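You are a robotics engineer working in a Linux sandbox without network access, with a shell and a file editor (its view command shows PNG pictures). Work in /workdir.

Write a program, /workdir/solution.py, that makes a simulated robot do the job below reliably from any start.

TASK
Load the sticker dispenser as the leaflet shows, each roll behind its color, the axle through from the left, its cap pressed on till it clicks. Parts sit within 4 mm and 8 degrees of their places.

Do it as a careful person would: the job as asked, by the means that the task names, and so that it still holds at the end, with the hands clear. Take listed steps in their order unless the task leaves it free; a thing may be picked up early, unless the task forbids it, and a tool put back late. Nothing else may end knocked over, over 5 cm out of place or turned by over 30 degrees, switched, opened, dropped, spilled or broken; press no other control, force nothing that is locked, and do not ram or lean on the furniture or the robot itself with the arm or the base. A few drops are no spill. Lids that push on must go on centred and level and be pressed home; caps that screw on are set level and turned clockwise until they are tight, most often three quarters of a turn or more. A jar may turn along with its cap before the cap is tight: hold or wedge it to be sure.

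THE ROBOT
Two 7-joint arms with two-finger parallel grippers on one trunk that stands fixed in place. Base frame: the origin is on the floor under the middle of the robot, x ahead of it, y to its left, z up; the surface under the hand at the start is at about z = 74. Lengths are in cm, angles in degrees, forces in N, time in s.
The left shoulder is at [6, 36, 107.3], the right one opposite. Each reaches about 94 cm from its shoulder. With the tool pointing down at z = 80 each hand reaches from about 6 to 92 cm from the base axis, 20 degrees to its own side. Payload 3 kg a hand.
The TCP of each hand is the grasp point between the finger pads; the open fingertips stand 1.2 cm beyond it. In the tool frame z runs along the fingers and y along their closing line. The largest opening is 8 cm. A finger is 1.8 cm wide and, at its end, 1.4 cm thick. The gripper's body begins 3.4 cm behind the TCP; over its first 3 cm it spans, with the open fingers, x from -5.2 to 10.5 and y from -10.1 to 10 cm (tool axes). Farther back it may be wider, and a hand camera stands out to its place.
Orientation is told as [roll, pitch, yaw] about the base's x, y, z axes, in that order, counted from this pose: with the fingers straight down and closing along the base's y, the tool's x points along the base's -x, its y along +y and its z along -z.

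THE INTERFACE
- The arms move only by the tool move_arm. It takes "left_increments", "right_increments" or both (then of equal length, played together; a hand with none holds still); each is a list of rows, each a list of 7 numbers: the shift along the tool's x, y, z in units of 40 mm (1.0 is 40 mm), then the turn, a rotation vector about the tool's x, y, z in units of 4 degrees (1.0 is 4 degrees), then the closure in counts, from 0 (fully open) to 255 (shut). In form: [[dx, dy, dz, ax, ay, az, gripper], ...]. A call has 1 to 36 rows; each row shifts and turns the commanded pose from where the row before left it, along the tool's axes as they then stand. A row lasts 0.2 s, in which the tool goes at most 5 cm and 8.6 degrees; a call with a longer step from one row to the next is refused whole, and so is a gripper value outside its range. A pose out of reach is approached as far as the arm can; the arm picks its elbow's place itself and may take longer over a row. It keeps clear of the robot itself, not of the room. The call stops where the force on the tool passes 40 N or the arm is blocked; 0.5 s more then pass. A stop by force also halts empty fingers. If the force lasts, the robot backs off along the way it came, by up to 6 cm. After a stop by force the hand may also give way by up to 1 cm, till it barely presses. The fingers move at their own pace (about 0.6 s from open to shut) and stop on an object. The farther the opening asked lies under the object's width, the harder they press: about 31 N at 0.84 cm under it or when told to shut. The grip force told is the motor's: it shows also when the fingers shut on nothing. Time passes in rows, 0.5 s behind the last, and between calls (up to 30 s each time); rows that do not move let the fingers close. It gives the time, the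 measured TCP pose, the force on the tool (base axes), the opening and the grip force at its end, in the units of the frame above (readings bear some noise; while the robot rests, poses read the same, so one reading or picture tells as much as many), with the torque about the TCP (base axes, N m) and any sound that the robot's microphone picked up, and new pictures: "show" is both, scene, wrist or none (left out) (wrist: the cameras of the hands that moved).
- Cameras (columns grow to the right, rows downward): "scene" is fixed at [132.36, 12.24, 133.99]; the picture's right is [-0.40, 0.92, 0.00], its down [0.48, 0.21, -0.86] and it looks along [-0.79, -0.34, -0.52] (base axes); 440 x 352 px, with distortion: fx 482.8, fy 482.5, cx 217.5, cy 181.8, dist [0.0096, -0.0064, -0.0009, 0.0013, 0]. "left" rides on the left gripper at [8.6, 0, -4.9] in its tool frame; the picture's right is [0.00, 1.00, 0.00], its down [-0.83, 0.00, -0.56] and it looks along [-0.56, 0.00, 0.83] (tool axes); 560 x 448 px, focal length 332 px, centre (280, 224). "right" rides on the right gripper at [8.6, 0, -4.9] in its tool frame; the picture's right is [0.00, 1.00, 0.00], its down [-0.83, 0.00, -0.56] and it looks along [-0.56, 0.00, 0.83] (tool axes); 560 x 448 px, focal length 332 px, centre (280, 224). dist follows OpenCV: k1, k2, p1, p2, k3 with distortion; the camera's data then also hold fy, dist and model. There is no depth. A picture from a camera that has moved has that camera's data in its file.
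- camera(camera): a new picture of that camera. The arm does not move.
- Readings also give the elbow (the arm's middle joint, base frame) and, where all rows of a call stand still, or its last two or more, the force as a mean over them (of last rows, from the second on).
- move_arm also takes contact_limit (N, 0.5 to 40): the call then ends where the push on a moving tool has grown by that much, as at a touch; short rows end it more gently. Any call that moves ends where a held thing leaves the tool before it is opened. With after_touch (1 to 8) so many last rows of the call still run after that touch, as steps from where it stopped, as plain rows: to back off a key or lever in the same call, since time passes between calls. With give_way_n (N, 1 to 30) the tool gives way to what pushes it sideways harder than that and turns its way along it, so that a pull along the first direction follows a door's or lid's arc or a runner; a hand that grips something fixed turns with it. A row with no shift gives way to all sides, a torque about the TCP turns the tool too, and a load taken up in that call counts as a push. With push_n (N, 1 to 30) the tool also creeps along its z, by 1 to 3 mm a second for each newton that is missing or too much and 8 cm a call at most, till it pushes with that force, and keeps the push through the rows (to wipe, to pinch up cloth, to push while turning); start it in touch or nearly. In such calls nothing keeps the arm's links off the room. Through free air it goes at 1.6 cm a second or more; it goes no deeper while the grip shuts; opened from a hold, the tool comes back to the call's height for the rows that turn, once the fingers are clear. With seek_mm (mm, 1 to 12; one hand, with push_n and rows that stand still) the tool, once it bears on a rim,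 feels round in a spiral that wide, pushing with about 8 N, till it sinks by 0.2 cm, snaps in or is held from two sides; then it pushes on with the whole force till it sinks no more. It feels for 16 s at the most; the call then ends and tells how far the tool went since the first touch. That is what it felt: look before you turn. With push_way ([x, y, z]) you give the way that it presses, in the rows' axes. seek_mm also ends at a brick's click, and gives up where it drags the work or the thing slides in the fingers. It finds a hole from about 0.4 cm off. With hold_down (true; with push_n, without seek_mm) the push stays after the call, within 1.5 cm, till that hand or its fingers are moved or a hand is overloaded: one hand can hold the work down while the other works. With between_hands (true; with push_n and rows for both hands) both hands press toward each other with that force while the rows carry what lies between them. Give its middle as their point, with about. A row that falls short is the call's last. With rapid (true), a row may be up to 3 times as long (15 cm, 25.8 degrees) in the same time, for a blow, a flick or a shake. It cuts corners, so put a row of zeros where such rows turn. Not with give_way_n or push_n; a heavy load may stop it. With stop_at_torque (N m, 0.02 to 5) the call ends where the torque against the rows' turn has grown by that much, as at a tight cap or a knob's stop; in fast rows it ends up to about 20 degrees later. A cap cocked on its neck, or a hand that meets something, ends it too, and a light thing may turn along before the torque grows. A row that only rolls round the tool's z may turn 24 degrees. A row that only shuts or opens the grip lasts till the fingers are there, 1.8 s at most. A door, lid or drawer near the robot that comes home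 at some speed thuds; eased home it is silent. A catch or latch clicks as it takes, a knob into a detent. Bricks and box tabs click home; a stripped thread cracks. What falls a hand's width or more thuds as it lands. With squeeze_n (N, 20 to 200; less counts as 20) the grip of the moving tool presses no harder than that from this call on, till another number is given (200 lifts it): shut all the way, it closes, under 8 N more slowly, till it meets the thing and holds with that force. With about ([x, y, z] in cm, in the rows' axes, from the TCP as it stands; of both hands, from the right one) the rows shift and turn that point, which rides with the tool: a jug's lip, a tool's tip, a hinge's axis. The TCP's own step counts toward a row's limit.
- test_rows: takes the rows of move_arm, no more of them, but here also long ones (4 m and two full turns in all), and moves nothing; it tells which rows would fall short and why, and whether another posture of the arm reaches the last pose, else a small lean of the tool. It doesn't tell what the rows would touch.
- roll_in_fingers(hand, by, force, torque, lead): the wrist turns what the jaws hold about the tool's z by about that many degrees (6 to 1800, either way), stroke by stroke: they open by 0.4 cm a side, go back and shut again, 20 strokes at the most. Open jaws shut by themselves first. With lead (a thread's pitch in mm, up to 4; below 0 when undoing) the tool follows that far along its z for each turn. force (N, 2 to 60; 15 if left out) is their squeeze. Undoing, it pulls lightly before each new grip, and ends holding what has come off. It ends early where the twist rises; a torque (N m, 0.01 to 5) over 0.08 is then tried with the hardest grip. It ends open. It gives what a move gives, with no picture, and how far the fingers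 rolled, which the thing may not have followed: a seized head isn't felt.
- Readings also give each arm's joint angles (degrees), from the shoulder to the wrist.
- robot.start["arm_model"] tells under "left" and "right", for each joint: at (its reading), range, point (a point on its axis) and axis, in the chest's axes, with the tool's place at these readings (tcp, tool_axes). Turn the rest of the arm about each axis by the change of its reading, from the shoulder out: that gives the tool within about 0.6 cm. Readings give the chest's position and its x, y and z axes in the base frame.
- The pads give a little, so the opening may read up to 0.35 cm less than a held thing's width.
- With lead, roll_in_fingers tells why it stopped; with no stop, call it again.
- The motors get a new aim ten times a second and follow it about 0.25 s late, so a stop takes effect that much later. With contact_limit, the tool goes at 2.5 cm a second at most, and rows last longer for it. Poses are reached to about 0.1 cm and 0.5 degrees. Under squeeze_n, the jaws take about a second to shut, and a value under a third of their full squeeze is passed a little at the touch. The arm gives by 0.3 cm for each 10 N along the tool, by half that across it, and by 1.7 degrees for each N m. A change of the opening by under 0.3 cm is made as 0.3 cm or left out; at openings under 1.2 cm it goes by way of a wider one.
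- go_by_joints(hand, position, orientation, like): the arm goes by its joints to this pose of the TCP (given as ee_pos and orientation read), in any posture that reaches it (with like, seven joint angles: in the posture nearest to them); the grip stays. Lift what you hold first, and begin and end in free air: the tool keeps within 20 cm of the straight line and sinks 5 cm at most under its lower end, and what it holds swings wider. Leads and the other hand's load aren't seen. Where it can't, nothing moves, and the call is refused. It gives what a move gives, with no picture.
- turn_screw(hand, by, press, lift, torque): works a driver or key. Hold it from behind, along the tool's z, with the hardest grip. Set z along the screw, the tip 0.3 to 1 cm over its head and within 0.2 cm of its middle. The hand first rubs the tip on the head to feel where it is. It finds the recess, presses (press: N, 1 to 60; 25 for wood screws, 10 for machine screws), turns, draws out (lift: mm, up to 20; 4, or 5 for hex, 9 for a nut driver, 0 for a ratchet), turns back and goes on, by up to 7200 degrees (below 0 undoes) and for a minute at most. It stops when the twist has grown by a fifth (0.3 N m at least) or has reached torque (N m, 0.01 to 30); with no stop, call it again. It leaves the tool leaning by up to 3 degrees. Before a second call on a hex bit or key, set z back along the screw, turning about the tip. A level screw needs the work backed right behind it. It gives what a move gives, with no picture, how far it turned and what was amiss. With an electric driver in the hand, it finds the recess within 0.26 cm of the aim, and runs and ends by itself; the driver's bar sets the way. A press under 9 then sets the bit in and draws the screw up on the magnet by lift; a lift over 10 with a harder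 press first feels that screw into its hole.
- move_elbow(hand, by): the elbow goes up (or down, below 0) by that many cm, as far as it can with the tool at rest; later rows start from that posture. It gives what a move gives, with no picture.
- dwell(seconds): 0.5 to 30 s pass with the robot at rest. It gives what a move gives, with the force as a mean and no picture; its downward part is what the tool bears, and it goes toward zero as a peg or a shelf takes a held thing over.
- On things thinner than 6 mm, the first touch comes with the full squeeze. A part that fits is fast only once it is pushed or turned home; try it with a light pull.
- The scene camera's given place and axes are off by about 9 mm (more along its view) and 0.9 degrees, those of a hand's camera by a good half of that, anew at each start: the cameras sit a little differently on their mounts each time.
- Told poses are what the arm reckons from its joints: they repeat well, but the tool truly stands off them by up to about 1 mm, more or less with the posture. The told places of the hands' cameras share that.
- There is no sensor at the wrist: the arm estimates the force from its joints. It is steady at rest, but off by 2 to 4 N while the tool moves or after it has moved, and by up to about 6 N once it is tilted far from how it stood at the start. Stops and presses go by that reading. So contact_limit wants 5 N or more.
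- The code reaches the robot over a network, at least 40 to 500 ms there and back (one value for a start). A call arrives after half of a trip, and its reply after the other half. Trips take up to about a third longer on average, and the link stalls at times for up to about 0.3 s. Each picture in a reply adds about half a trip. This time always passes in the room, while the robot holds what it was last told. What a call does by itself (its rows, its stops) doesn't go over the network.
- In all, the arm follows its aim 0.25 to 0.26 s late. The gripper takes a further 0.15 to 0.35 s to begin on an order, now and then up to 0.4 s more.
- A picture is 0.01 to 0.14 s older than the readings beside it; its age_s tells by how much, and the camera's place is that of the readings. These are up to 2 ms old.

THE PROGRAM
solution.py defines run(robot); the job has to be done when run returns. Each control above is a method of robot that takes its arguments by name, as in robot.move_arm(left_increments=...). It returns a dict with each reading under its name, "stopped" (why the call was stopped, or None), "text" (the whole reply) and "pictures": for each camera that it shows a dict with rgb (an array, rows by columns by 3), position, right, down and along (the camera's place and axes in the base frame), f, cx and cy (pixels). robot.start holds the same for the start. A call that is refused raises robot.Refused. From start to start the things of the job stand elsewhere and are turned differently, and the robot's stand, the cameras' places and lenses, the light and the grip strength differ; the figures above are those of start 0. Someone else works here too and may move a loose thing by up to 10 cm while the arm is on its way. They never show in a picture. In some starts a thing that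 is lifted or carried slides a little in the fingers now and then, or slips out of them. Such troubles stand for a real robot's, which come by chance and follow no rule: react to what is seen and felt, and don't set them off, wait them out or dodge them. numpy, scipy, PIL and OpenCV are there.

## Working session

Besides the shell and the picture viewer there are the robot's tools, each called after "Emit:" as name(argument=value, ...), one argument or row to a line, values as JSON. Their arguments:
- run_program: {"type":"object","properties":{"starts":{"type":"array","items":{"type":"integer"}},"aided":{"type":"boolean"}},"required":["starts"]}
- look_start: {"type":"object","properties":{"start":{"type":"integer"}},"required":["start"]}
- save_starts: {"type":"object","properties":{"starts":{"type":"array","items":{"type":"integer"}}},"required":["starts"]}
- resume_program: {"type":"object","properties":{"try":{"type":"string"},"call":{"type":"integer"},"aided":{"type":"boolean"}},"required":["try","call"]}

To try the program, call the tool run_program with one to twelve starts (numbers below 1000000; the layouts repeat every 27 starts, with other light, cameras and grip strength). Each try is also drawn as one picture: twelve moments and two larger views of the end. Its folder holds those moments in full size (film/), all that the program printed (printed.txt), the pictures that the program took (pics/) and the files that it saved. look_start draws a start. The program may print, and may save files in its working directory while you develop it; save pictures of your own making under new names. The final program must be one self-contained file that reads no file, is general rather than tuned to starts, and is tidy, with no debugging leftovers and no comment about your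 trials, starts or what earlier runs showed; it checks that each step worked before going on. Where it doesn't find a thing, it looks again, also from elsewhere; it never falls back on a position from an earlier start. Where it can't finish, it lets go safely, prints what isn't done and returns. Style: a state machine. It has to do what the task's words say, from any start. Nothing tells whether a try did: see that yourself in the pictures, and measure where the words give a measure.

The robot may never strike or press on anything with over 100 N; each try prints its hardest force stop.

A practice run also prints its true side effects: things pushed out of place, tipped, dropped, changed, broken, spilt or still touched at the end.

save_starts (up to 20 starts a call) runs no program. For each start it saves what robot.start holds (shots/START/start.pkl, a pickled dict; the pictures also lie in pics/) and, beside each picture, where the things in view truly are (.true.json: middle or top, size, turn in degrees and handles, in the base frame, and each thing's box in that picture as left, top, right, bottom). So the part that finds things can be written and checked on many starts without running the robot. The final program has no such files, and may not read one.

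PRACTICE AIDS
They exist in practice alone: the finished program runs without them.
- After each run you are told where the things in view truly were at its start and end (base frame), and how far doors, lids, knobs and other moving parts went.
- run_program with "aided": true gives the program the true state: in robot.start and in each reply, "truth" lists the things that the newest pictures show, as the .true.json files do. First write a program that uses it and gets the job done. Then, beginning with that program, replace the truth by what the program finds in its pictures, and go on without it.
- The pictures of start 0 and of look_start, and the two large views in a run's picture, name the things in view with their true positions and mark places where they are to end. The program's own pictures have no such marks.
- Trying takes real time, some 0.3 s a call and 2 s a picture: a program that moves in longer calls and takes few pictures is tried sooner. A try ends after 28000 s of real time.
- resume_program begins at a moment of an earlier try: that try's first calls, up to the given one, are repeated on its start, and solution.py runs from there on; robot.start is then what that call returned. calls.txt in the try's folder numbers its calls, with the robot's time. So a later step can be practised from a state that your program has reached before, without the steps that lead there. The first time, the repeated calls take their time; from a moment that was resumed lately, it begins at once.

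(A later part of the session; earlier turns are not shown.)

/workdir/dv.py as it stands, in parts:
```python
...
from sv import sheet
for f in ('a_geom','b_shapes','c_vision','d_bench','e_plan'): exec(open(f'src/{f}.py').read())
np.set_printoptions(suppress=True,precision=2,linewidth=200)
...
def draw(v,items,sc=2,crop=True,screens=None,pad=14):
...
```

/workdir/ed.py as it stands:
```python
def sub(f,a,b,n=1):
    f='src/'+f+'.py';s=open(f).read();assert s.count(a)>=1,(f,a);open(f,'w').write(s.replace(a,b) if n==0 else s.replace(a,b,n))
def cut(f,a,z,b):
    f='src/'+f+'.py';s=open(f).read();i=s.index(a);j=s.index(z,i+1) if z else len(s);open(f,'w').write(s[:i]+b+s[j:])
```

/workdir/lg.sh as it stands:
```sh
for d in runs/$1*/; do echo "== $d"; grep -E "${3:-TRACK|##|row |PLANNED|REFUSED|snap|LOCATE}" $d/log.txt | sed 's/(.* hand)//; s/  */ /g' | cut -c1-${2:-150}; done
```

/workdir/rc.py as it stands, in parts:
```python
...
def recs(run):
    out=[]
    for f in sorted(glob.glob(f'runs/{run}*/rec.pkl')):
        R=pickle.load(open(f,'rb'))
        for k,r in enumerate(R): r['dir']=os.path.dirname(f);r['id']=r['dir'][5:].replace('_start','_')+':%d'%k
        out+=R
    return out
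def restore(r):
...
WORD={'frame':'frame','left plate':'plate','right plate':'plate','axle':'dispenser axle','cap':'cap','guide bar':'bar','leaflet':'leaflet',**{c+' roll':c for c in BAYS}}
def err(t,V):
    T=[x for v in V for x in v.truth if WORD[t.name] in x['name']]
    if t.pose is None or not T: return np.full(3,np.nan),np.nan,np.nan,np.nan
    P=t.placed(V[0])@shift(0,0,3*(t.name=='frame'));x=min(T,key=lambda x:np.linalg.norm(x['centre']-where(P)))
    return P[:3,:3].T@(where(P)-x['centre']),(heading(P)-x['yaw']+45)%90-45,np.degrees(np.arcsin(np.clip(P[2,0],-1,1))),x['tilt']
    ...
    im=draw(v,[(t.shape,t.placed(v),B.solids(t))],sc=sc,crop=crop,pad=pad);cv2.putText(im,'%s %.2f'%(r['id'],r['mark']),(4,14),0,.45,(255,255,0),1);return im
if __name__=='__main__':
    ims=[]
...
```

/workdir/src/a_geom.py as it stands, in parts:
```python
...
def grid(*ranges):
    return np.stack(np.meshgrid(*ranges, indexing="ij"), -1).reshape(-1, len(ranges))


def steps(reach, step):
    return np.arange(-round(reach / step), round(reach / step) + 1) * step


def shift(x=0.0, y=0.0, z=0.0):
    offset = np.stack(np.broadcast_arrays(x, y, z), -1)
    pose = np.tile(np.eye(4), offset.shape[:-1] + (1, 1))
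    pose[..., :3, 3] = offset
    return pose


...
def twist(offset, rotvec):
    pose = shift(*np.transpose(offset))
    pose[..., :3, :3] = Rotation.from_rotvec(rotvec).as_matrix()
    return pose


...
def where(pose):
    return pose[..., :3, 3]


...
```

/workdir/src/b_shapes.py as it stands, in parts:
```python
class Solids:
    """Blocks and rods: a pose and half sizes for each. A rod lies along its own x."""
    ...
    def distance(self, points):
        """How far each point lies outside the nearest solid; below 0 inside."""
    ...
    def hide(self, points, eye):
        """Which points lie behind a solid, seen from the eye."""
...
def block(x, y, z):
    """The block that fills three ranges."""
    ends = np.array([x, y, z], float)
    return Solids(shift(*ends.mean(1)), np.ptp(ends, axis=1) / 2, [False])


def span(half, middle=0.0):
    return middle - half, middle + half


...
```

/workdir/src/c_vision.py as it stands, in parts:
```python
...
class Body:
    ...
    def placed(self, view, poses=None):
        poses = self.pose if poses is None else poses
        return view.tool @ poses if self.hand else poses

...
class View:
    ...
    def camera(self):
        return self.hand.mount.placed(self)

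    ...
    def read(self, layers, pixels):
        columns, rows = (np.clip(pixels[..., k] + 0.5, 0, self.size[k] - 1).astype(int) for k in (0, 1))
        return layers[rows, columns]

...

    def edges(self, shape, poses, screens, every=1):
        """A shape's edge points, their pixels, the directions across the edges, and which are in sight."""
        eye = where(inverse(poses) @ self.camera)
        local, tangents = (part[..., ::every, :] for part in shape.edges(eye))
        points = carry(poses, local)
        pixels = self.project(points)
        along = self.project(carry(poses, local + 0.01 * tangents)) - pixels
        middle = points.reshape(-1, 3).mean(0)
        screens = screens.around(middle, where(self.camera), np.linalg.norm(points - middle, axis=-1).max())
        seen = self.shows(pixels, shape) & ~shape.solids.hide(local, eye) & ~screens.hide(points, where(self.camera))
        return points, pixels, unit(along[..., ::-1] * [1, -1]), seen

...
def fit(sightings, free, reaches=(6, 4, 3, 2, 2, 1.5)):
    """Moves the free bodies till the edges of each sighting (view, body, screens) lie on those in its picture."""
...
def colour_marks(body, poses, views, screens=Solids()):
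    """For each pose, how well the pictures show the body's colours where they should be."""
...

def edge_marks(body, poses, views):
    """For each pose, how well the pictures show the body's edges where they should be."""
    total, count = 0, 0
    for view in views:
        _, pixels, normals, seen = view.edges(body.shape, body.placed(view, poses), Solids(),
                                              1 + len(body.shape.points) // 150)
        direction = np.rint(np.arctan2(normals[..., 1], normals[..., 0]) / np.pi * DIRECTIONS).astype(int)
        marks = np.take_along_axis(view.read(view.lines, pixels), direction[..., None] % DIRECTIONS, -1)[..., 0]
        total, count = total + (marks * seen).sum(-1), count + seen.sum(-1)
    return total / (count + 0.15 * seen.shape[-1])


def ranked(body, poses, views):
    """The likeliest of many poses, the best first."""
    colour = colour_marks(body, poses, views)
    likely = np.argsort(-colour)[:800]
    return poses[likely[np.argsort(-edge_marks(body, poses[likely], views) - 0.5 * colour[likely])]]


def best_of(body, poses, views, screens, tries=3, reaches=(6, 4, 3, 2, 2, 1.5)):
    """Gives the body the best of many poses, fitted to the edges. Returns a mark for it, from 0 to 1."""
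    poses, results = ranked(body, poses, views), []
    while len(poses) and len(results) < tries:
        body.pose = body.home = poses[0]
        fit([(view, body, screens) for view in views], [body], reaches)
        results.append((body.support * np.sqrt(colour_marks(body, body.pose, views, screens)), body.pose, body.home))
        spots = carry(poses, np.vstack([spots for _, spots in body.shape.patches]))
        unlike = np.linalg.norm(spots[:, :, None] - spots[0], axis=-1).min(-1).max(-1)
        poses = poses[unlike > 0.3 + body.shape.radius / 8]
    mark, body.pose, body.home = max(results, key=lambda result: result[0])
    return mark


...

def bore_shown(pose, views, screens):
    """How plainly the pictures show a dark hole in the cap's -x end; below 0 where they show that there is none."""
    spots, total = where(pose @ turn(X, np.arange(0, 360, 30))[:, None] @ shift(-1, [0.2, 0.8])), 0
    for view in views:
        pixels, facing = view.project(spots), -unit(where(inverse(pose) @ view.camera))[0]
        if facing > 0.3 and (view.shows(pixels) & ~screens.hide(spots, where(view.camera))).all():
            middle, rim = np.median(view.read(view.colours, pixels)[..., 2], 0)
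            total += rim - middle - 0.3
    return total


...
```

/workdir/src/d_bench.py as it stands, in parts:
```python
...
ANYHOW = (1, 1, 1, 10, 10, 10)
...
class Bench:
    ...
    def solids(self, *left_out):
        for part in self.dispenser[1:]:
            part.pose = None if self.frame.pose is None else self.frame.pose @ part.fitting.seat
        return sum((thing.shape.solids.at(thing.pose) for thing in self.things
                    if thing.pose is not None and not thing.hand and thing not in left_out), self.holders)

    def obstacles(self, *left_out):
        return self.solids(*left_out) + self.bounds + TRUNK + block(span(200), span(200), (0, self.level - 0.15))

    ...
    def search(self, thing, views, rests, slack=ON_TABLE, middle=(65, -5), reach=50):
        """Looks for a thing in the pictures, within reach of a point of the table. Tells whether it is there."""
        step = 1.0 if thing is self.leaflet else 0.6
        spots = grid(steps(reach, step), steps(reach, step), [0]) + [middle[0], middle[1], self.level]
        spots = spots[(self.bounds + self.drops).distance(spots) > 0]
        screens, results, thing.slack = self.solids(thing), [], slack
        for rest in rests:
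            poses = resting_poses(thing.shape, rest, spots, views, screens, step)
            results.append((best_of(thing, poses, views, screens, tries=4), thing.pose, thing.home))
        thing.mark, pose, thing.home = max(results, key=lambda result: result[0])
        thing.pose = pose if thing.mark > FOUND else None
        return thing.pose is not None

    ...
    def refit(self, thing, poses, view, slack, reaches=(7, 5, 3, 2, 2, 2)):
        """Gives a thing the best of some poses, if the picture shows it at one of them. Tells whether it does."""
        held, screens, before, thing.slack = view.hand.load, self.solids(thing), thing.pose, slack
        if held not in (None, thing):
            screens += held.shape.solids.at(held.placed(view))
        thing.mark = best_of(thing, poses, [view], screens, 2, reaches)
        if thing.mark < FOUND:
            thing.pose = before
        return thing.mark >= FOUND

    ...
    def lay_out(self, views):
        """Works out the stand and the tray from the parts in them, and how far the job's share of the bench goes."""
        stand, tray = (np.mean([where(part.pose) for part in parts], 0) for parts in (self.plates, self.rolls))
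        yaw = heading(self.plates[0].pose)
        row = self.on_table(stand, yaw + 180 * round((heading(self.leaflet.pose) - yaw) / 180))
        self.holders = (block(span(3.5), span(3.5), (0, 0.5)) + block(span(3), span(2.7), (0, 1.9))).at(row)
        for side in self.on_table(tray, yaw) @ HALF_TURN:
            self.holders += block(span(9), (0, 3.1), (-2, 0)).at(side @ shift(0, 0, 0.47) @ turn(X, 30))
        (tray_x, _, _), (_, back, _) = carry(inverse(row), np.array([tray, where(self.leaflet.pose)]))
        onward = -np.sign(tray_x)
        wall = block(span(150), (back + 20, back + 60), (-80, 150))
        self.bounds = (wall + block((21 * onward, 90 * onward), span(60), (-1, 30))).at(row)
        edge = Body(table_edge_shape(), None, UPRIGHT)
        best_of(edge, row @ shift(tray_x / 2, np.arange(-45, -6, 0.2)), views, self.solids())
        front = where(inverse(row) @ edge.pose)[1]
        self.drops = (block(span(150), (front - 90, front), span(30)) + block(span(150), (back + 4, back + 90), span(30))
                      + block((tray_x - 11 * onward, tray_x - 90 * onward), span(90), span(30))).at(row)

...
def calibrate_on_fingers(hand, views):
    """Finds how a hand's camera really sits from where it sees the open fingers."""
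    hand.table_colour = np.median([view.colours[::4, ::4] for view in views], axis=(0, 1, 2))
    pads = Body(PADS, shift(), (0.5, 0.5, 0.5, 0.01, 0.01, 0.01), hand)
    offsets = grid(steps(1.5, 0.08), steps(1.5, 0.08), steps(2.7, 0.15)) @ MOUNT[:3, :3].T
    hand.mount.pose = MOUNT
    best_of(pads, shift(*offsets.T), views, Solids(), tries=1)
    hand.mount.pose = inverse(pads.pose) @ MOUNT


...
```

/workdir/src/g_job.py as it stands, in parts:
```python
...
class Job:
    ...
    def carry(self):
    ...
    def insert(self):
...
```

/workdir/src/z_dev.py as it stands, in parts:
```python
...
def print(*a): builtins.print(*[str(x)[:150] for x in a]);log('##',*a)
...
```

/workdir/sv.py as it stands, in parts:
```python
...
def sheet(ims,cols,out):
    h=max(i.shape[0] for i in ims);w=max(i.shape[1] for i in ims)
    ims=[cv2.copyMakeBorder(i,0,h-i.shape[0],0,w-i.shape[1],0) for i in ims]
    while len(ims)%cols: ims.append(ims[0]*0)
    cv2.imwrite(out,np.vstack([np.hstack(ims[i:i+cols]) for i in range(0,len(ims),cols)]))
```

```bash
cd /workdir; sh lg.sh 022 165 '##|LOCATE|PLANNED.*turn|REFUSED' | grep -v dropped
```

```text
== runs/022_start140/
## DROP yellow roll 0.84 [46.86 -2.14 87.6 ]
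LOCATE 18 yellow roll 4 0.57 err [-0.01 -0.02 0.07] yaw -0.3 tilt 0.0/90 [43.51 -9.63 76.87] 1s
PLANNED yellow roll right turn[] 0 [ 43.9 -10.1 79.19] -> [ 63. -21. 74.07] -30 1s
## DROP axle 0.4 [66.42 -4.45 88.66]
LOCATE 32 axle 4 0.40 err [-0.06 -0.42 -0.94] yaw -17.2 tilt -2.7/85 [59.46 -3. 74.87] 1s
PLANNED axle right turn[] 0 [61.41 -3.28 75.56] -> [ 69. -21. 74.07] 0 1s
PLANNED cap right turn[0] 0 [53.22 -7.76 75.77] -> [ 60. -18. 74.07] 0 1s
## DROP guide bar 0.42 [54.72 2.55 87.53]
LOCATE 46 guide bar 4 0.18 err [-1.12 1.91 -3.43] yaw -22.0 tilt 0.0/147 [56.02 2.5 74.77] 1s
## Setback in APPROACH: the guide bar is not where it should be
LOCATE 48 guide bar 4 0.28 err [-0.76 -0.38 -3.43] yaw 3.9 tilt -0.0/147 [55.56 -0.11 74.77] 1s
## Setback in CARRY: the frame is not where it should be
LOCATE 52 frame 4 0.10 none [([46.0, 2.0, 77.0], 165.0, 0), ([46.0, 2.0, 77.0], 165.0, 0), ([46.0, 2.0, 77.0], 165.0, 0), ([46.0, 2.0, 77.0], 165.0, 0)] None 1s
LOCATE 53 frame 6 0.12 none [([46.0, 2.0, 77.0], 165.0, 0), ([46.0, 2.0, 77.0], 165.0, 0), ([46.0, 2.0, 77.0], 165.0, 0), ([46.0, 2.0, 77.0], 165.0, 0), ([46.0, 2.0,
LOCATE 54 frame 6 0.14 none [([46.0, 2.0, 77.0], 165.0, 0), ([46.0, 2.0, 77.0], 165.0, 0), ([46.0, 2.0, 77.0], 165.0, 0), ([46.0, 2.0, 77.0], 165.0, 0), ([46.0, 2.0,
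LOCATE 55 frame 6 0.14 none [([46.0, 2.0, 77.0], 165.0, 0), ([46.0, 2.0, 77.0], 165.0, 0), ([46.0, 2.0, 77.0], 165.0, 0), ([46.0, 2.0, 77.0], 165.0, 0), ([46.0, 2.0,
LOCATE 56 frame 6 0.12 none [([46.0, 2.0, 77.0], 165.0, 0), ([46.0, 2.0, 77.0], 165.0, 0), ([46.0, 2.0, 77.0], 165.0, 0), ([46.0, 2.0, 77.0], 165.0, 0), ([46.0, 2.0,
LOCATE 57 frame 6 0.17 none [([46.0, 2.0, 77.0], 165.0, 0), ([46.0, 2.0, 77.0], 165.0, 0), ([46.0, 2.0, 77.0], 165.0, 0), ([46.0, 2.0, 77.0], 165.0, 0), ([46.0, 2.0,
LOCATE 58 frame 6 0.13 none [([46.0, 2.0, 77.0], 165.0, 0), ([46.0, 2.0, 77.0], 165.0, 0), ([46.0, 2.0, 77.0], 165.0, 0), ([46.0, 2.0, 77.0], 165.0, 0), ([46.0, 2.0,
LOCATE 59 frame 6 0.13 none [([46.0, 2.0, 77.0], 165.0, 0), ([46.0, 2.0, 77.0], 165.0, 0), ([46.0, 2.0, 77.0], 165.0, 0), ([46.0, 2.0, 77.0], 165.0, 0), ([46.0, 2.0,
LOCATE 60 frame 6 0.11 none [([46.0, 2.0, 77.0], 165.0, 0), ([46.0, 2.0, 77.0], 165.0, 0), ([46.0, 2.0, 77.0], 165.0, 0), ([46.0, 2.0, 77.0], 165.0, 0), ([46.0, 2.0,
LOCATE 61 frame 6 0.13 none [([46.0, 2.0, 77.0], 165.0, 0), ([46.0, 2.0, 77.0], 165.0, 0), ([46.0, 2.0, 77.0], 165.0, 0), ([46.0, 2.0, 77.0], 165.0, 0), ([46.0, 2.0,
## Not in place: guide bar
== runs/022_start141/
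## DROP red roll 0.85 [42.6 -3.46 87.53]
LOCATE 23 red roll 4 0.20 err [ 5.53 3.46 -6.46] yaw 28.0 tilt -0.0/157 [48.25 -1.44 76.84] 1s
PLANNED red roll right turn[] 0 [48.82 -1.46 77.25] -> [ 57. -24. 74.04] 0 1s
## Setback in APPROACH: the red roll is not where it should be
LOCATE 25 red roll 4 0.14 none [([42.6, -4.7, 83.3], 60.0, 157), ([42.6, -4.7, 83.3], 60.0, 157), ([42.6, -4.7, 83.3], 60.0, 157), ([42.6, -4.7, 83.3], 60.0, 157)] N
LOCATE 26 red roll 6 0.17 err [-5.33 -4.1 -6.46] yaw 27.0 tilt -0.0/157 [48.13 -0.89 76.84] 1s
LOCATE 27 red roll 4 0.13 none [([42.6, -4.7, 83.3], 60.0, 157), ([42.6, -4.7, 83.3], 60.0, 157), ([42.6, -4.7, 83.3], 60.0, 157), ([42.6, -4.7, 83.3], 60.0, 157)] N
LOCATE 28 red roll 6 0.14 none [([42.6, -4.7, 83.3], 60.0, 157), ([42.6, -4.7, 83.3], 60.0, 157), ([42.6, -4.7, 83.3], 60.0, 157), ([42.6, -4.7, 83.3], 60.0, 157), (
LOCATE 29 red roll 6 0.14 none [([42.6, -4.7, 83.3], 60.0, 157), ([42.6, -4.7, 83.3], 60.0, 157), ([42.6, -4.7, 83.3], 60.0, 157), ([42.6, -4.7, 83.3], 60.0, 157), (
LOCATE 30 red roll 6 0.18 err [-5.45 -3.53 -6.46] yaw 28.7 tilt -0.0/157 [48.13 -1.3 76.84] 1s
LOCATE 31 red roll 4 0.10 none [([42.6, -4.7, 83.3], 60.0, 157), ([42.6, -4.7, 83.3], 60.0, 157), ([42.6, -4.7, 83.3], 60.0, 157), ([42.6, -4.7, 83.3], 60.0, 157)] N
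LOCATE 32 red roll 6 0.14 none [([42.6, -4.7, 83.3], 60.0, 157), ([42.6, -4.7, 83.3], 60.0, 157), ([42.6, -4.7, 83.3], 60.0, 157), ([42.6, -4.7, 83.3], 60.0, 157), (
LOCATE 33 red roll 6 0.15 none [([42.6, -4.7, 83.3], 60.0, 157), ([42.6, -4.7, 83.3], 60.0, 157), ([42.6, -4.7, 83.3], 60.0, 157), ([42.6, -4.7, 83.3], 60.0, 157), (
LOCATE 34 red roll 6 0.16 none [([42.6, -4.7, 83.3], 60.0, 157), ([42.6, -4.7, 83.3], 60.0, 157), ([42.6, -4.7, 83.3], 60.0, 157), ([42.6, -4.7, 83.3], 60.0, 157), (
LOCATE 35 red roll 6 0.19 err [-5.38 -3.93 -6.46] yaw 27.5 tilt -0.0/157 [48.15 -1.01 76.84] 1s
LOCATE 36 red roll 4 0.13 none [([42.6, -4.7, 83.3], 60.0, 157), ([42.6, -4.7, 83.3], 60.0, 157), ([42.6, -4.7, 83.3], 60.0, 157), ([42.6, -4.7, 83.3], 60.0, 157)] N
LOCATE 37 red roll 6 0.17 none [([42.6, -4.7, 83.3], 60.0, 157), ([42.6, -4.7, 83.3], 60.0, 157), ([42.6, -4.7, 83.3], 60.0, 157), ([42.6, -4.7, 83.3], 60.0, 157), (
## Not in place: red roll, axle, cap, guide bar
== runs/022_start142/
## DROP frame 0.6 [ 54.09 -23.95 88.04]
LOCATE 1 frame 4 0.54 err [0.03 0.04 0.05] yaw -0.4 tilt -0.0/0 [ 54.57 -22.43 74.05] 1s
## DROP yellow roll 0.42 [ 47.5 -21.83 89.32]
LOCATE 18 yellow roll 4 0.25 err [ 0.13 -0.04 0.36] yaw 42.9 tilt -0.0/150 [ 44.07 -21.17 76.86] 1s
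## Setback in INSERT: the yellow roll does not go in
## Setback in INSERT: the yellow roll does not go in
LOCATE 24 yellow roll 4 0.23 err [ 1.52 0.02 -0.14] yaw 13.3 tilt -0.0/169 [ 44.83 -22.94 76.86] 1s
PLANNED yellow roll left turn[] 0 [ 44.83 -22.94 79.26] -> [36. -6. 74.06] 0 1s
## Setback in GRASP: the yellow roll is not in the fingers
LOCATE 26 yellow roll 4 0.22 err [-1.59 -0.06 0.23] yaw -40.2 tilt 90.0/170 [ 45.56 -20.81 75.31] 1s
## Setback in PLAN: there is no way to take the yellow roll
LOCATE 27 yellow roll 4 0.21 err [-1.59 0.22 -0.09] yaw -20.3 tilt 90.0/170 [ 45.57 -20.78 75.31] 1s
## Setback in PLAN: there is no way to take the yellow roll
LOCATE 28 yellow roll 4 0.21 err [-1.59 0.04 0.24] yaw 14.0 tilt 90.0/170 [ 45.56 -20.76 75.31] 1s
## Setback in PLAN: there is no way to take the yellow roll
LOCATE 29 yellow roll 4 0.21 err [-1.48 -0.02 -0.04] yaw 24.0 tilt 0.0/170 [ 44.32 -20.72 76.86] 1s
## SLID yellow roll
## Setback in CARRY: no free way for the left arm
## Setback in CARRY: no free way for the left arm
LOCATE 33 yellow roll 4 0.26 err [ 0.45 -0.16 0.36] yaw 37.3 tilt -0.0/150 [ 44.23 -20.61 76.86] 1s
## Not in place: yellow roll, red roll, axle, cap, guide bar
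== runs/022_start143/
## DROP right plate 0.31 [74.24 -7.96 92.63]
LOCATE 8 right plate 4 0.63 err [0.01 0.01 0.05] yaw 0.4 tilt -0.0/0 [73.99 -6.21 78.35] 0s
## DROP green roll 0.77 [ 49.22 -18.26 88.13]
LOCATE 15 green roll 4 0.49 err [ 0.05 -0.09 0.05] yaw 0.0 tilt 0.0/90 [ 48.78 -13.07 76.85] 1s
## Setback in VERIFY: the axle is not to be seen in its place
 REFUSED go_by_joints it found no way there; nothing moved
LOCATE 35 axle 4 0.11 none [([58.0, -18.7, 78.3], 74.0, 90), ([58.0, -18.7, 78.3], 74.0, 90), ([58.0, -18.7, 78.3], 74.0, 90), ([58.0, -18.7, 78.3], 74.0, 90)] None 
LOCATE 36 axle 6 0.18 err [-15.43 17.66 -4.18] yaw 18.8 tilt -2.7/90 [ 41.12 -35.15 74.85] 1s
LOCATE 37 axle 2 0.26 err [ 0.29 11.18 -1.97] yaw 18.2 tilt -0.0/90 [ 58.15 -29.89 76.33] 0s
LOCATE 38 axle 3 0.16 none [([58.0, -18.7, 78.3], 74.0, 90), ([58.0, -18.7, 78.3], 74.0, 90), ([58.0, -18.7, 78.3], 74.0, 90)] None 0s
LOCATE 39 axle 6 0.17 none [([58.0, -18.7, 78.3], 74.0, 90), ([58.0, -18.7, 78.3], 74.0, 90), ([58.0, -18.7, 78.3], 74.0, 90), ([58.0, -18.7, 78.3], 74.0, 90), ([58.
LOCATE 40 axle 6 0.27 err [-23.83 5.05 -1.97] yaw 2.1 tilt -0.0/90 [ 79.92 -29.31 76.33] 1s
LOCATE 41 axle 4 0.14 none [([58.0, -18.7, 78.3], 74.0, 90), ([58.0, -18.7, 78.3], 74.0, 90), ([58.0, -18.7, 78.3], 74.0, 90), ([58.0, -18.7, 78.3], 74.0, 90)] None 
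LOCATE 42 axle 6 0.27 err [-18.2 6.79 -1.97] yaw 2.5 tilt 0.0/90 [ 74.11 -29.56 76.33] 1s
LOCATE 43 axle 3 0.17 none [([58.0, -18.7, 78.3], 74.0, 90), ([58.0, -18.7, 78.3], 74.0, 90), ([58.0, -18.7, 78.3], 74.0, 90)] None 0s
LOCATE 44 axle 6 0.16 none [([58.0, -18.7, 78.3], 74.0, 90), ([58.0, -18.7, 78.3], 74.0, 90), ([58.0, -18.7, 78.3], 74.0, 90), ([58.0, -18.7, 78.3], 74.0, 90), ([58.
LOCATE 45 axle 6 0.13 none [([58.0, -18.7, 78.3], 74.0, 90), ([58.0, -18.7, 78.3], 74.0, 90), ([58.0, -18.7, 78.3], 74.0, 90), ([58.0, -18.7, 78.3], 74.0, 90), ([58.
LOCATE 46 axle 6 0.18 err [-24.9 -14.27 -4.63] yaw -40.9 tilt -2.7/90 [ 83.66 -31.92 74.85] 1s
LOCATE 47 axle 2 0.22 err [-16.49 10.07 -1.97] yaw 13.4 tilt -0.0/90 [ 74.01 -29.51 76.33] 0s
## Setback in PLAN: there is no way to take the axle
LOCATE 48 axle 3 0.13 none [([58.0, -18.7, 78.3], 74.0, 90), ([58.0, -18.7, 78.3], 74.0, 90), ([58.0, -18.7, 78.3], 74.0, 90)] None 0s
LOCATE 49 axle 6 0.33 err [-22.75 6.85 -1.97] yaw 7.0 tilt 0.0/90 [ 79.39 -29.03 76.33] 1s
LOCATE 50 axle 4 0.16 none [([58.0, -18.7, 78.3], 74.0, 90), ([58.0, -18.7, 78.3], 74.0, 90), ([58.0, -18.7, 78.3], 74.0, 90), ([58.0, -18.7, 78.3], 74.0, 90)] None 
## Not in place: axle, cap, guide bar
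== runs/022_start144/
## DROP left plate 0.71 [54.53 -1.9 91.98]
LOCATE 3 left plate 4 0.19 err [ -0.25 -14.43 -0.09] yaw -0.1 tilt 0.0/0 [ 59.47 -12.59 78.21] 0s
LOCATE 4 left plate 4 0.15 none [([57.1, 22.7, 0.2], 99.0, 90), ([73.9, -12.6, 78.3], -179.0, 0), ([57.1, 22.7, 0.2], 99.0, 90), ([73.9, -12.6, 78.3], -179.0, 0), ([
LOCATE 5 left plate 6 0.23 err [-19.78 -24.67 -0.09] yaw -0.7 tilt 0.0/0 [ 54.23 -37.36 78.21] 1s
LOCATE 6 left plate 4 0.19 err [-26.37 23.01 -0.09] yaw -0.3 tilt -0.0/0 [ 51.2 -39.23 78.21] 0s
## Setback in GRASP: the right hand met something on its way
LOCATE 8 left plate 3 0.22 err [ 20.84 -27.73 -0.09] yaw 10.7 tilt 0.0/0 [ 50.95 -38.61 78.21] 0s
## Setback in GRASP: the right hand met something on its way
LOCATE 10 left plate 3 0.19 err [ 27.31 -18.82 -0.09] yaw -2.5 tilt -0.0/0 [ 54.39 -39.42 78.21] 0s
## Setback in GRASP: the left plate is not in the fingers
LOCATE 12 left plate 3 0.19 err [ 25.35 -20.08 -0.09] yaw 0.3 tilt -0.0/0 [ 54.41 -38.41 78.21] 0s
## Setback in APPROACH: the left plate is not where it should be
LOCATE 14 left plate 4 0.24 err [-25.12 3.85 -0.09] yaw 0.4 tilt -0.0/0 [ 70.67 -37.8 78.21] 0s
LOCATE 15 left plate 4 0.13 none [([57.1, 22.7, 0.2], 99.0, 90), ([73.9, -12.6, 78.3], -179.0, 0), ([57.1, 22.7, 0.2], 99.0, 90), ([73.9, -12.6, 78.3], -179.0, 0), (
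LOCATE 16 left plate 6 0.22 err [-31.2 -28.24 -0.09] yaw 1.6 tilt -0.0/0 [ 44.03 -42.25 78.21] 1s
LOCATE 17 left plate 3 0.17 none [([57.1, 22.7, 0.2], 99.0, 90), ([73.9, -12.6, 78.3], -179.0, 0), ([57.1, 22.7, 0.2], 99.0, 90), ([73.9, -12.6, 78.3], -179.0, 0), (
LOCATE 18 left plate 6 0.18 err [-23.54 -31.18 -0.09] yaw -12.8 tilt -0.0/0 [ 44.46 -38.29 78.21] 1s
LOCATE 19 left plate 4 0.18 err [ -4.19 -26.68 -30.18] yaw 3.2 tilt 90.0/0 [ 46.75 -42.35 74.11] 0s
## Setback in PLAN: there is no way to take the left plate
LOCATE 20 left plate 3 0.16 none [([57.1, 22.7, 0.2], 99.0, 90), ([73.9, -12.6, 78.3], -179.0, 0), ([57.1, 22.7, 0.2], 99.0, 90), ([73.9, -12.6, 78.3], -179.0, 0), (
## Not in place: left plate, right plate, green roll, yellow roll, red roll, axle, cap, guide bar
== runs/022_start145/
## DROP red roll 0.62 [ 55.4 -13.25 88.85]
LOCATE 23 red roll 4 0.47 err [-0.02 0.05 0.01] yaw 0.1 tilt 0.0/90 [ 44.36 -24.33 76.81] 1s
LOCATE 24 red roll 3 0.49 err [-0. 0.1 0.01] yaw 0.0 tilt -0.0/90 [ 44.3 -24.33 76.81] 1s
## DROP axle 0.94 [55.09 -8.23 88.3 ]
LOCATE 31 axle 4 0.20 err [-15.89 17.57 -3.41] yaw -10.0 tilt 0.0/51 [ 71.78 -22.49 76.29] 1s
LOCATE 32 axle 3 0.15 none [([53.6, -7.3, 79.7], 18.0, 51), ([53.6, -7.3, 79.7], 18.0, 51), ([53.6, -7.3, 79.7], 18.0, 51)] None 0s
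LOCATE 33 axle 6 0.23 err [18.39 -6.84 -4.03] yaw 26.6 tilt -2.7/51 [45.7 10.44 74.81] 1s
LOCATE 34 axle 4 0.11 none [([53.6, -7.3, 79.7], 18.0, 51), ([53.6, -7.3, 79.7], 18.0, 51), ([53.6, -7.3, 79.7], 18.0, 51), ([53.6, -7.3, 79.7], 18.0, 51)] None 1s
LOCATE 35 axle 6 0.17 none [([53.6, -7.3, 79.7], 18.0, 51), ([53.6, -7.3, 79.7], 18.0, 51), ([53.6, -7.3, 79.7], 18.0, 51), ([53.6, -7.3, 79.7], 18.0, 51), ([53.6, -
LOCATE 36 axle 6 0.27 err [-33.57 -13.47 -6.48] yaw 20.6 tilt -2.7/51 [ 85.25 -25.32 74.81] 1s
LOCATE 37 axle 1 0.26 err [-18.89 17.14 -3.41] yaw -10.4 tilt -0.0/51 [ 74.59 -21.8 76.29] 0s
LOCATE 38 axle 3 0.23 err [-20.92 13.13 -3.41] yaw -23.9 tilt 0.0/51 [ 73.07 -22.5 76.29] 0s
## Setback in PLAN: there is no way to take the axle
LOCATE 39 axle 3 0.17 err [-17.96 15.66 -3.41] yaw -16.5 tilt 0.0/51 [ 71.97 -22.47 76.29] 0s
## Setback in PLAN: there is no way to take the axle
LOCATE 40 axle 3 0.18 err [-18.1 15.62 -3.41] yaw -16.5 tilt -0.0/51 [ 72.11 -22.44 76.29] 0s
## Setback in PLAN: there is no way to take the axle
LOCATE 41 axle 3 0.22 err [-21. 12.99 -3.41] yaw -24.1 tilt 0.0/51 [ 73.09 -22.45 76.29] 0s
## Not in place: axle, cap, guide bar
```

```bash
cd /workdir && OMP_NUM_THREADS=1 python rc.py 022_140:32,46 022_145:31
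```

```text
(no output)
```

View /workdir/v/a.png

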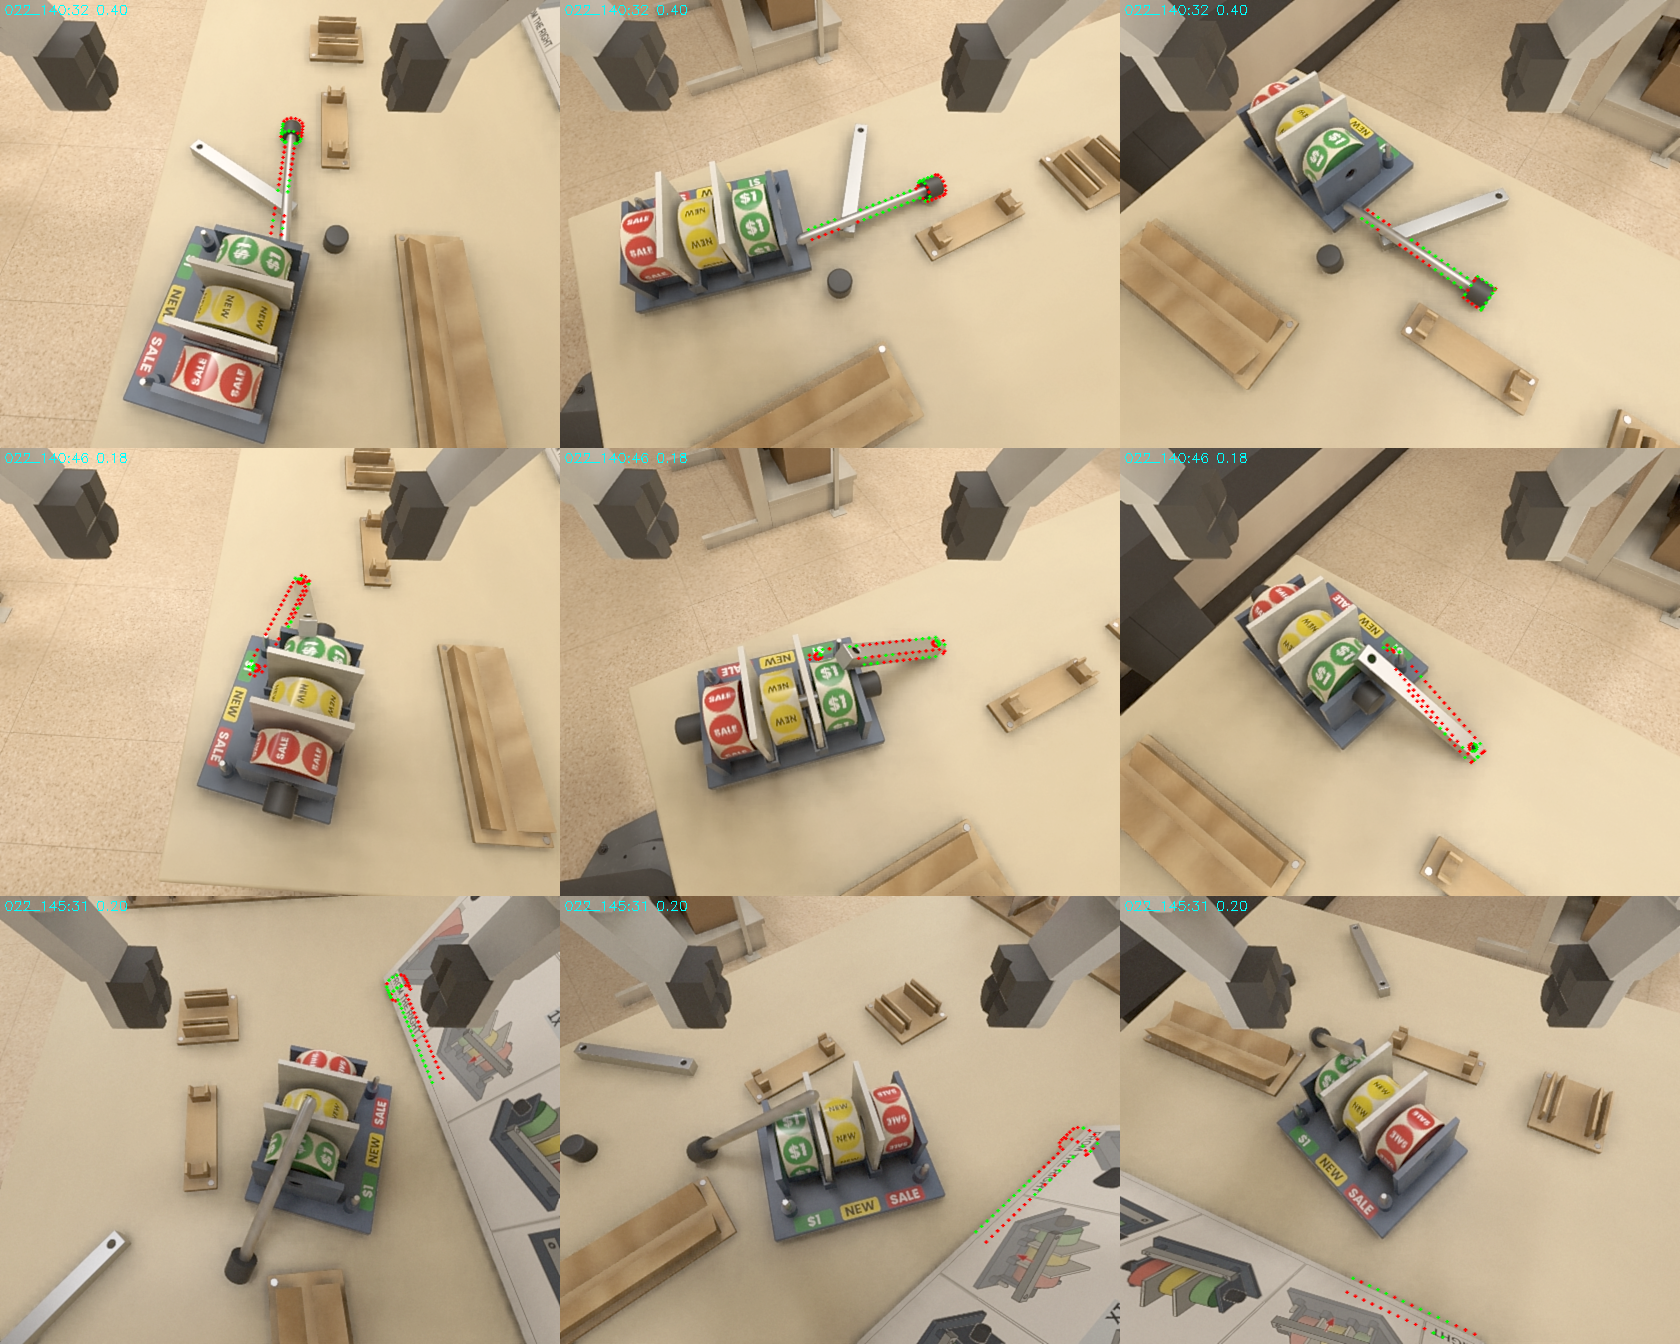

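```bash
cd /workdir && cat > /tmp/e4.py <<'E'
import sys;sys.path.insert(0,'/workdir')
from ed import *
sub('c_vision','''def edge_marks(body, poses, views):
    """For each pose, how well the pictures show the body's edges where they should be."""
    total, count = 0, 0
    for view in views:
        _, pixels, normals, seen = view.edges(body.shape, body.placed(view, poses), Solids(),
                                              1 + len(body.shape.points) // 150)''','''def edge_marks(body, poses, views, blur=0):
    """For each pose, how well the pictures show the body's edges where they should be, give or take blur pixels."""
    total, count = 0, 0
    for view in views:
        lines = cv2.GaussianBlur(view.lines, (0, 0), blur) * np.hypot(1, blur / 3) if blur else view.lines
        _, pixels, normals, seen = view.edges(body.shape, body.placed(view, poses), Solids(),
                                              1 + len(body.shape.points) // (25 if blur else 150))''')
sub('c_vision','view.read(view.lines, pixels)','view.read(lines, pixels)')
sub('c_vision','''    def edges(self, shape, poses, screens, every=1):''','''    def discount(self, known, level):
        """Lets the lines count for little where known solids hide the table at its level."""
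        pixels = grid(*(np.arange(2, size, 4) for size in self.size[::-1]))[:, ::-1]
        rays, eye = np.insert((pixels - self.centre) / self.focal, 2, 1, 1) @ self.camera[:3, :3].T, where(self.camera)
        ground = eye + rays * (level - eye[2]) / np.minimum(rays[:, 2:], -0.1)
        bare = cv2.erode(np.float32(~known.hide(ground, eye)).reshape(self.size[::-1] // 4), np.ones((3, 3)))
        self.lines = self.lines * (0.3 + 0.7 * cv2.resize(bare, self.size))[..., None]

    def edges(self, shape, poses, screens, every=1):''')
sub('c_vision','''def bore_shown(''','''def tumbled_poses(body, spots, views, obstacles):
    """Poses worth a closer look for a body that leans anyhow over one of the spots: random ones, shaken to fit."""
    dice, points = np.random.default_rng(0), body.shape.edges(X + Y)[0]
    points = points[::len(points) // 14]

    def marks(poses, blur):
        room = obstacles.distance(carry(poses, points)).min(-1)
        result, able = np.full(len(poses), -1.0), abs(room) < 0.6 + blur / 10
        result[able] = edge_marks(body, poses[able], views, blur) + 0.25 * colour_marks(body, poses[able], views)
        return result

    count = 60000
    poses = twist(dice.choice(spots, count) + np.outer(dice.uniform(0, 11, count), Z),
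                  Rotation.from_quat(dice.normal(size=(count, 4))).as_rotvec())
    best = marks(poses, 9)
    for kept, blur in ((600, 7), (300, 5), (150, 4), (100, 3), (80, 2), (60, 1.5), (60, 1)):
        shakes = dice.normal(size=(2, kept * 30, 3)) * blur / 9 * np.tile(np.linspace(0, 1, 30), kept)[:, None] ** 0.5
        poses = np.repeat(poses[np.argsort(-best)[:kept]], 30, 0) @ twist(shakes[0], shakes[1] / body.shape.radius)
        best = marks(poses, blur).reshape(kept, 30)
        poses, best = poses[30 * np.arange(kept) + best.argmax(1)], best.max(1)
    return poses[np.argsort(-best)]


def bore_shown(''')
cut('c_vision','def best_of(','    while len(poses) and','''def best_of(body, poses, views, screens, tries=3, reaches=(6, 4, 3, 2, 2, 1.5)):
    """Gives the body the best of the first few unlike poses, fitted to the edges. Returns a mark from 0 to 1."""
    results = []
''')
sub('d_bench','best_of(thing, poses, views, screens, tries=4)','best_of(thing, ranked(thing, poses, views), views, screens, tries=4)')
sub('d_bench','best_of(thing, poses, [view]','best_of(thing, ranked(thing, poses, [view]), [view]')
sub('d_bench','best_of(edge, row @ shift(tray_x / 2, np.arange(-45, -6, 0.2)), views','best_of(edge, ranked(edge, row @ shift(tray_x / 2, np.arange(-45, -6, 0.2)), views), views')
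sub('d_bench','best_of(pads, shift(*offsets.T), views','best_of(pads, ranked(pads, shift(*offsets.T), views), views')
E
python /tmp/e4.py; cat > t21.py <<'E'
from rc import *
def cases(runs,maxper=3):
    out=[];seen=collections.Counter()
    for run in runs:
        for r in recs(run):
            if 'middle' not in r: continue
            T=[x for v in r['views'] for x in v['truth'] if WORD[r['name']] in x['name']]
            key=(r['dir'],r['name'],r['reach']>30,str(sorted({str(x['centre']) for x in T})))
            near=T and min(np.linalg.norm((x['centre'][:2]-np.array(r['middle'])[:2])) for x in T)<r['reach']
            seen[key,bool(near)]+=1
            if seen[key,bool(near)]<=maxper: out.append(r)
    return out
if __name__=='__main__':
  for r in cases(['022'],2)[int(sys.argv[1])::2]:
    if r['name']=='frame': continue
    B,t,V=restore(r);t.pose=None;t0=time.time()
    spots=grid(steps(r['reach'],.6),steps(r['reach'],.6),[0])+[*r['middle'][:2],B.level];spots=spots[(B.bounds+B.drops).distance(spots)>0]
    flat=Solids(B.drops.poses,B.drops.halves*[1,1,.01],B.drops.rods)
    for v in V: v.discount(B.solids(t)+flat,B.level)
    P=tumbled_poses(t,spots,V,B.solids(t)+block(span(200),span(200),(0,B.level)));t1=time.time()-t0
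    t.slack=ANYHOW;o=[]
    for tries in (1,8):
        m=best_of(t,P,V,B.solids(t),tries);o.append('%.2f em%.2f c%.2f e%.1f'%(m,edge_marks(t,t.pose,V),colour_marks(t,t.pose,V,B.solids(t)),np.linalg.norm(err(t,V)[0])))
    es=[]
    for p in P: t.pose=p;es.append(np.linalg.norm(err(t,V)[0]))
    print(r['id'],t.name,len(V),r['reach'],'%.0fs'%t1,o,'first near',np.flatnonzero(np.array(es)<1)[:1],(np.array(es)<1).sum(),flush=True)
E
export OMP_NUM_THREADS=1; timeout 570 python t21.py 0 > /tmp/o1 2>&1 & timeout 570 python t21.py 1 > /tmp/o2 2>&1; wait; sort /tmp/o1 /tmp/o2
```

```text
022_140:18 yellow roll 4 16 3s ['0.61 em0.41 c0.56 e0.1', '0.61 em0.41 c0.56 e0.1'] first near [0] 60
022_140:32 axle 4 16 4s ['0.61 em0.39 c0.65 e0.0', '0.61 em0.39 c0.65 e0.0'] first near [0] 26
022_140:46 guide bar 4 16 3s ['0.56 em0.32 c0.57 e0.1', '0.56 em0.32 c0.57 e0.1'] first near [0] 36
022_140:48 guide bar 4 16 3s ['0.58 em0.33 c0.51 e0.1', '0.58 em0.33 c0.52 e0.1'] first near [0] 29
022_141:23 red roll 4 16 3s ['0.54 em0.26 c0.52 e0.1', '0.54 em0.26 c0.53 e0.1'] first near [0] 60
022_141:25 red roll 4 16 3s ['0.51 em0.24 c0.51 e0.1', '0.51 em0.23 c0.51 e0.1'] first near [0] 60
022_141:26 red roll 6 50 4s ['0.24 em0.34 c0.16 e54.7', '0.60 em0.19 c0.57 e0.0'] first near [7] 29
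022_141:28 red roll 6 50 4s ['0.19 em0.28 c0.18 e54.2', '0.28 em0.36 c0.19 e54.8'] first near [22] 25
022_142:18 yellow roll 4 16 3s ['0.66 em0.25 c0.65 e0.0', '0.67 em0.25 c0.67 e0.0'] first near [0] 60
022_142:24 yellow roll 4 16 3s ['0.62 em0.25 c0.61 e0.0', '0.62 em0.25 c0.61 e0.0'] first near [0] 60
022_142:26 yellow roll 4 16 3s ['0.58 em0.22 c0.58 e0.1', '0.60 em0.22 c0.61 e0.1'] first near [0] 60
022_142:27 yellow roll 4 16 3s ['0.63 em0.22 c0.60 e0.1', '0.63 em0.22 c0.61 e0.1'] first near [0] 60
022_142:33 yellow roll 4 16 3s ['0.64 em0.27 c0.60 e0.1', '0.66 em0.27 c0.63 e0.1'] first near [0] 60
022_143:15 green roll 4 16 3s ['0.46 em0.32 c0.38 e0.1', '0.48 em0.32 c0.43 e0.1'] first near [0] 60
022_143:35 axle 4 16 4s ['0.43 em0.11 c0.33 e22.8', '0.43 em0.11 c0.33 e22.8'] first near [] 0
022_143:36 axle 6 50 5s ['0.13 em0.31 c0.09 e39.0', '0.13 em0.30 c0.08 e39.2'] first near [] 0
022_143:37 axle 2 16 2s ['0.23 em0.21 c0.16 e7.9', '0.25 em0.21 c0.20 e7.8'] first near [] 0
022_143:38 axle 3 16 3s ['0.27 em0.05 c0.66 e20.4', '0.53 em0.11 c0.41 e24.6'] first near [] 0
022_143:39 axle 6 50 5s ['0.10 em0.30 c0.06 e39.0', '0.11 em0.28 c0.06 e39.9'] first near [] 0
022_143:41 axle 4 16 3s ['0.20 em0.35 c0.16 e40.9', '0.20 em0.35 c0.16 e40.9'] first near [] 0
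022_143:8 right plate 4 16 3s ['0.38 em0.21 c0.59 e1.1', '0.38 em0.21 c0.59 e1.1'] first near [2] 11
022_144:16 left plate 6 50 4s ['0.20 em0.48 c0.08 e25.7', '0.20 em0.48 c0.08 e25.7'] first near [] 0
022_144:3 left plate 4 16 3s ['0.17 em0.07 c0.32 e15.8', '0.28 em0.08 c0.45 e14.7'] first near [] 0
022_144:4 left plate 4 16 3s ['0.57 em0.14 c0.53 e0.1', '0.57 em0.14 c0.53 e0.1'] first near [0] 1
022_144:5 left plate 6 50 4s ['0.15 em0.45 c0.08 e23.2', '0.15 em0.41 c0.07 e25.9'] first near [] 0
022_144:6 left plate 4 16 3s ['0.28 em0.11 c0.42 e35.2', '0.31 em0.15 c0.47 e37.8'] first near [] 0
022_145:23 red roll 4 16 4s ['0.54 em0.39 c0.50 e0.1', '0.54 em0.39 c0.51 e0.1'] first near [0] 57
022_145:24 red roll 3 16 3s ['0.48 em0.34 c0.45 e0.1', '0.51 em0.33 c0.49 e0.1'] first near [0] 59
022_145:31 axle 4 16 4s ['0.42 em0.35 c0.30 e0.1', '0.42 em0.34 c0.30 e0.1'] first near [0] 7
022_145:32 axle 3 16 3s ['0.26 em0.05 c0.67 e26.1', '0.33 em0.04 c0.48 e21.5'] first near [] 0
022_145:33 axle 6 50 5s ['0.58 em0.26 c0.55 e0.1', '0.58 em0.26 c0.55 e0.1'] first near [0] 6
022_145:34 axle 4 16 4s ['0.36 em0.27 c0.51 e1.0', '0.50 em0.24 c0.43 e0.7'] first near [4] 7
022_145:35 axle 6 50 5s ['0.58 em0.28 c0.59 e0.1', '0.58 em0.28 c0.59 e0.1'] first near [0] 5
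```

```bash
cd /workdir && cat > t22.py <<'E'
from t21 import *
ims=[]
for r in cases(['022'],2):
    if r['id'][4:] not in sys.argv[1:]: continue
    B,t,V=restore(r);t.pose=None;t0=time.time()
    spots=grid(steps(r['reach'],.6),steps(r['reach'],.6),[0])+[*r['middle'][:2],B.level];spots=spots[(B.bounds+B.drops).distance(spots)>0]
    flat=Solids(B.drops.poses,B.drops.halves*[1,1,.01],B.drops.rods)
    for v in V:
        l=v.lines;v.lines=np.ones_like(l);v.discount(B.solids(t)+flat,B.level);v.rgb=v.rgb*(.3+.7*v.lines[...,:1]);v.lines=v.lines*l
    P=tumbled_poses(t,spots,V,B.solids(t)+block(span(200),span(200),(0,B.level)))
    t.slack=ANYHOW;m=best_of(t,P,V,B.solids(t),8)
    V.sort(key=lambda v:-v.edges(t.shape,t.pose,B.solids(t))[3].sum())
    ims+=[cv2.resize(draw(v,[(t.shape,t.pose,B.solids(t))],sc=1,crop=False),(420,336)) for v in V[:2]]
sheet(ims,4,'v/a.png')
E
OMP_NUM_THREADS=1 python t22.py 143:35 143:38 141:26 143:36 144:5 145:32
```

```text
(no output)
```

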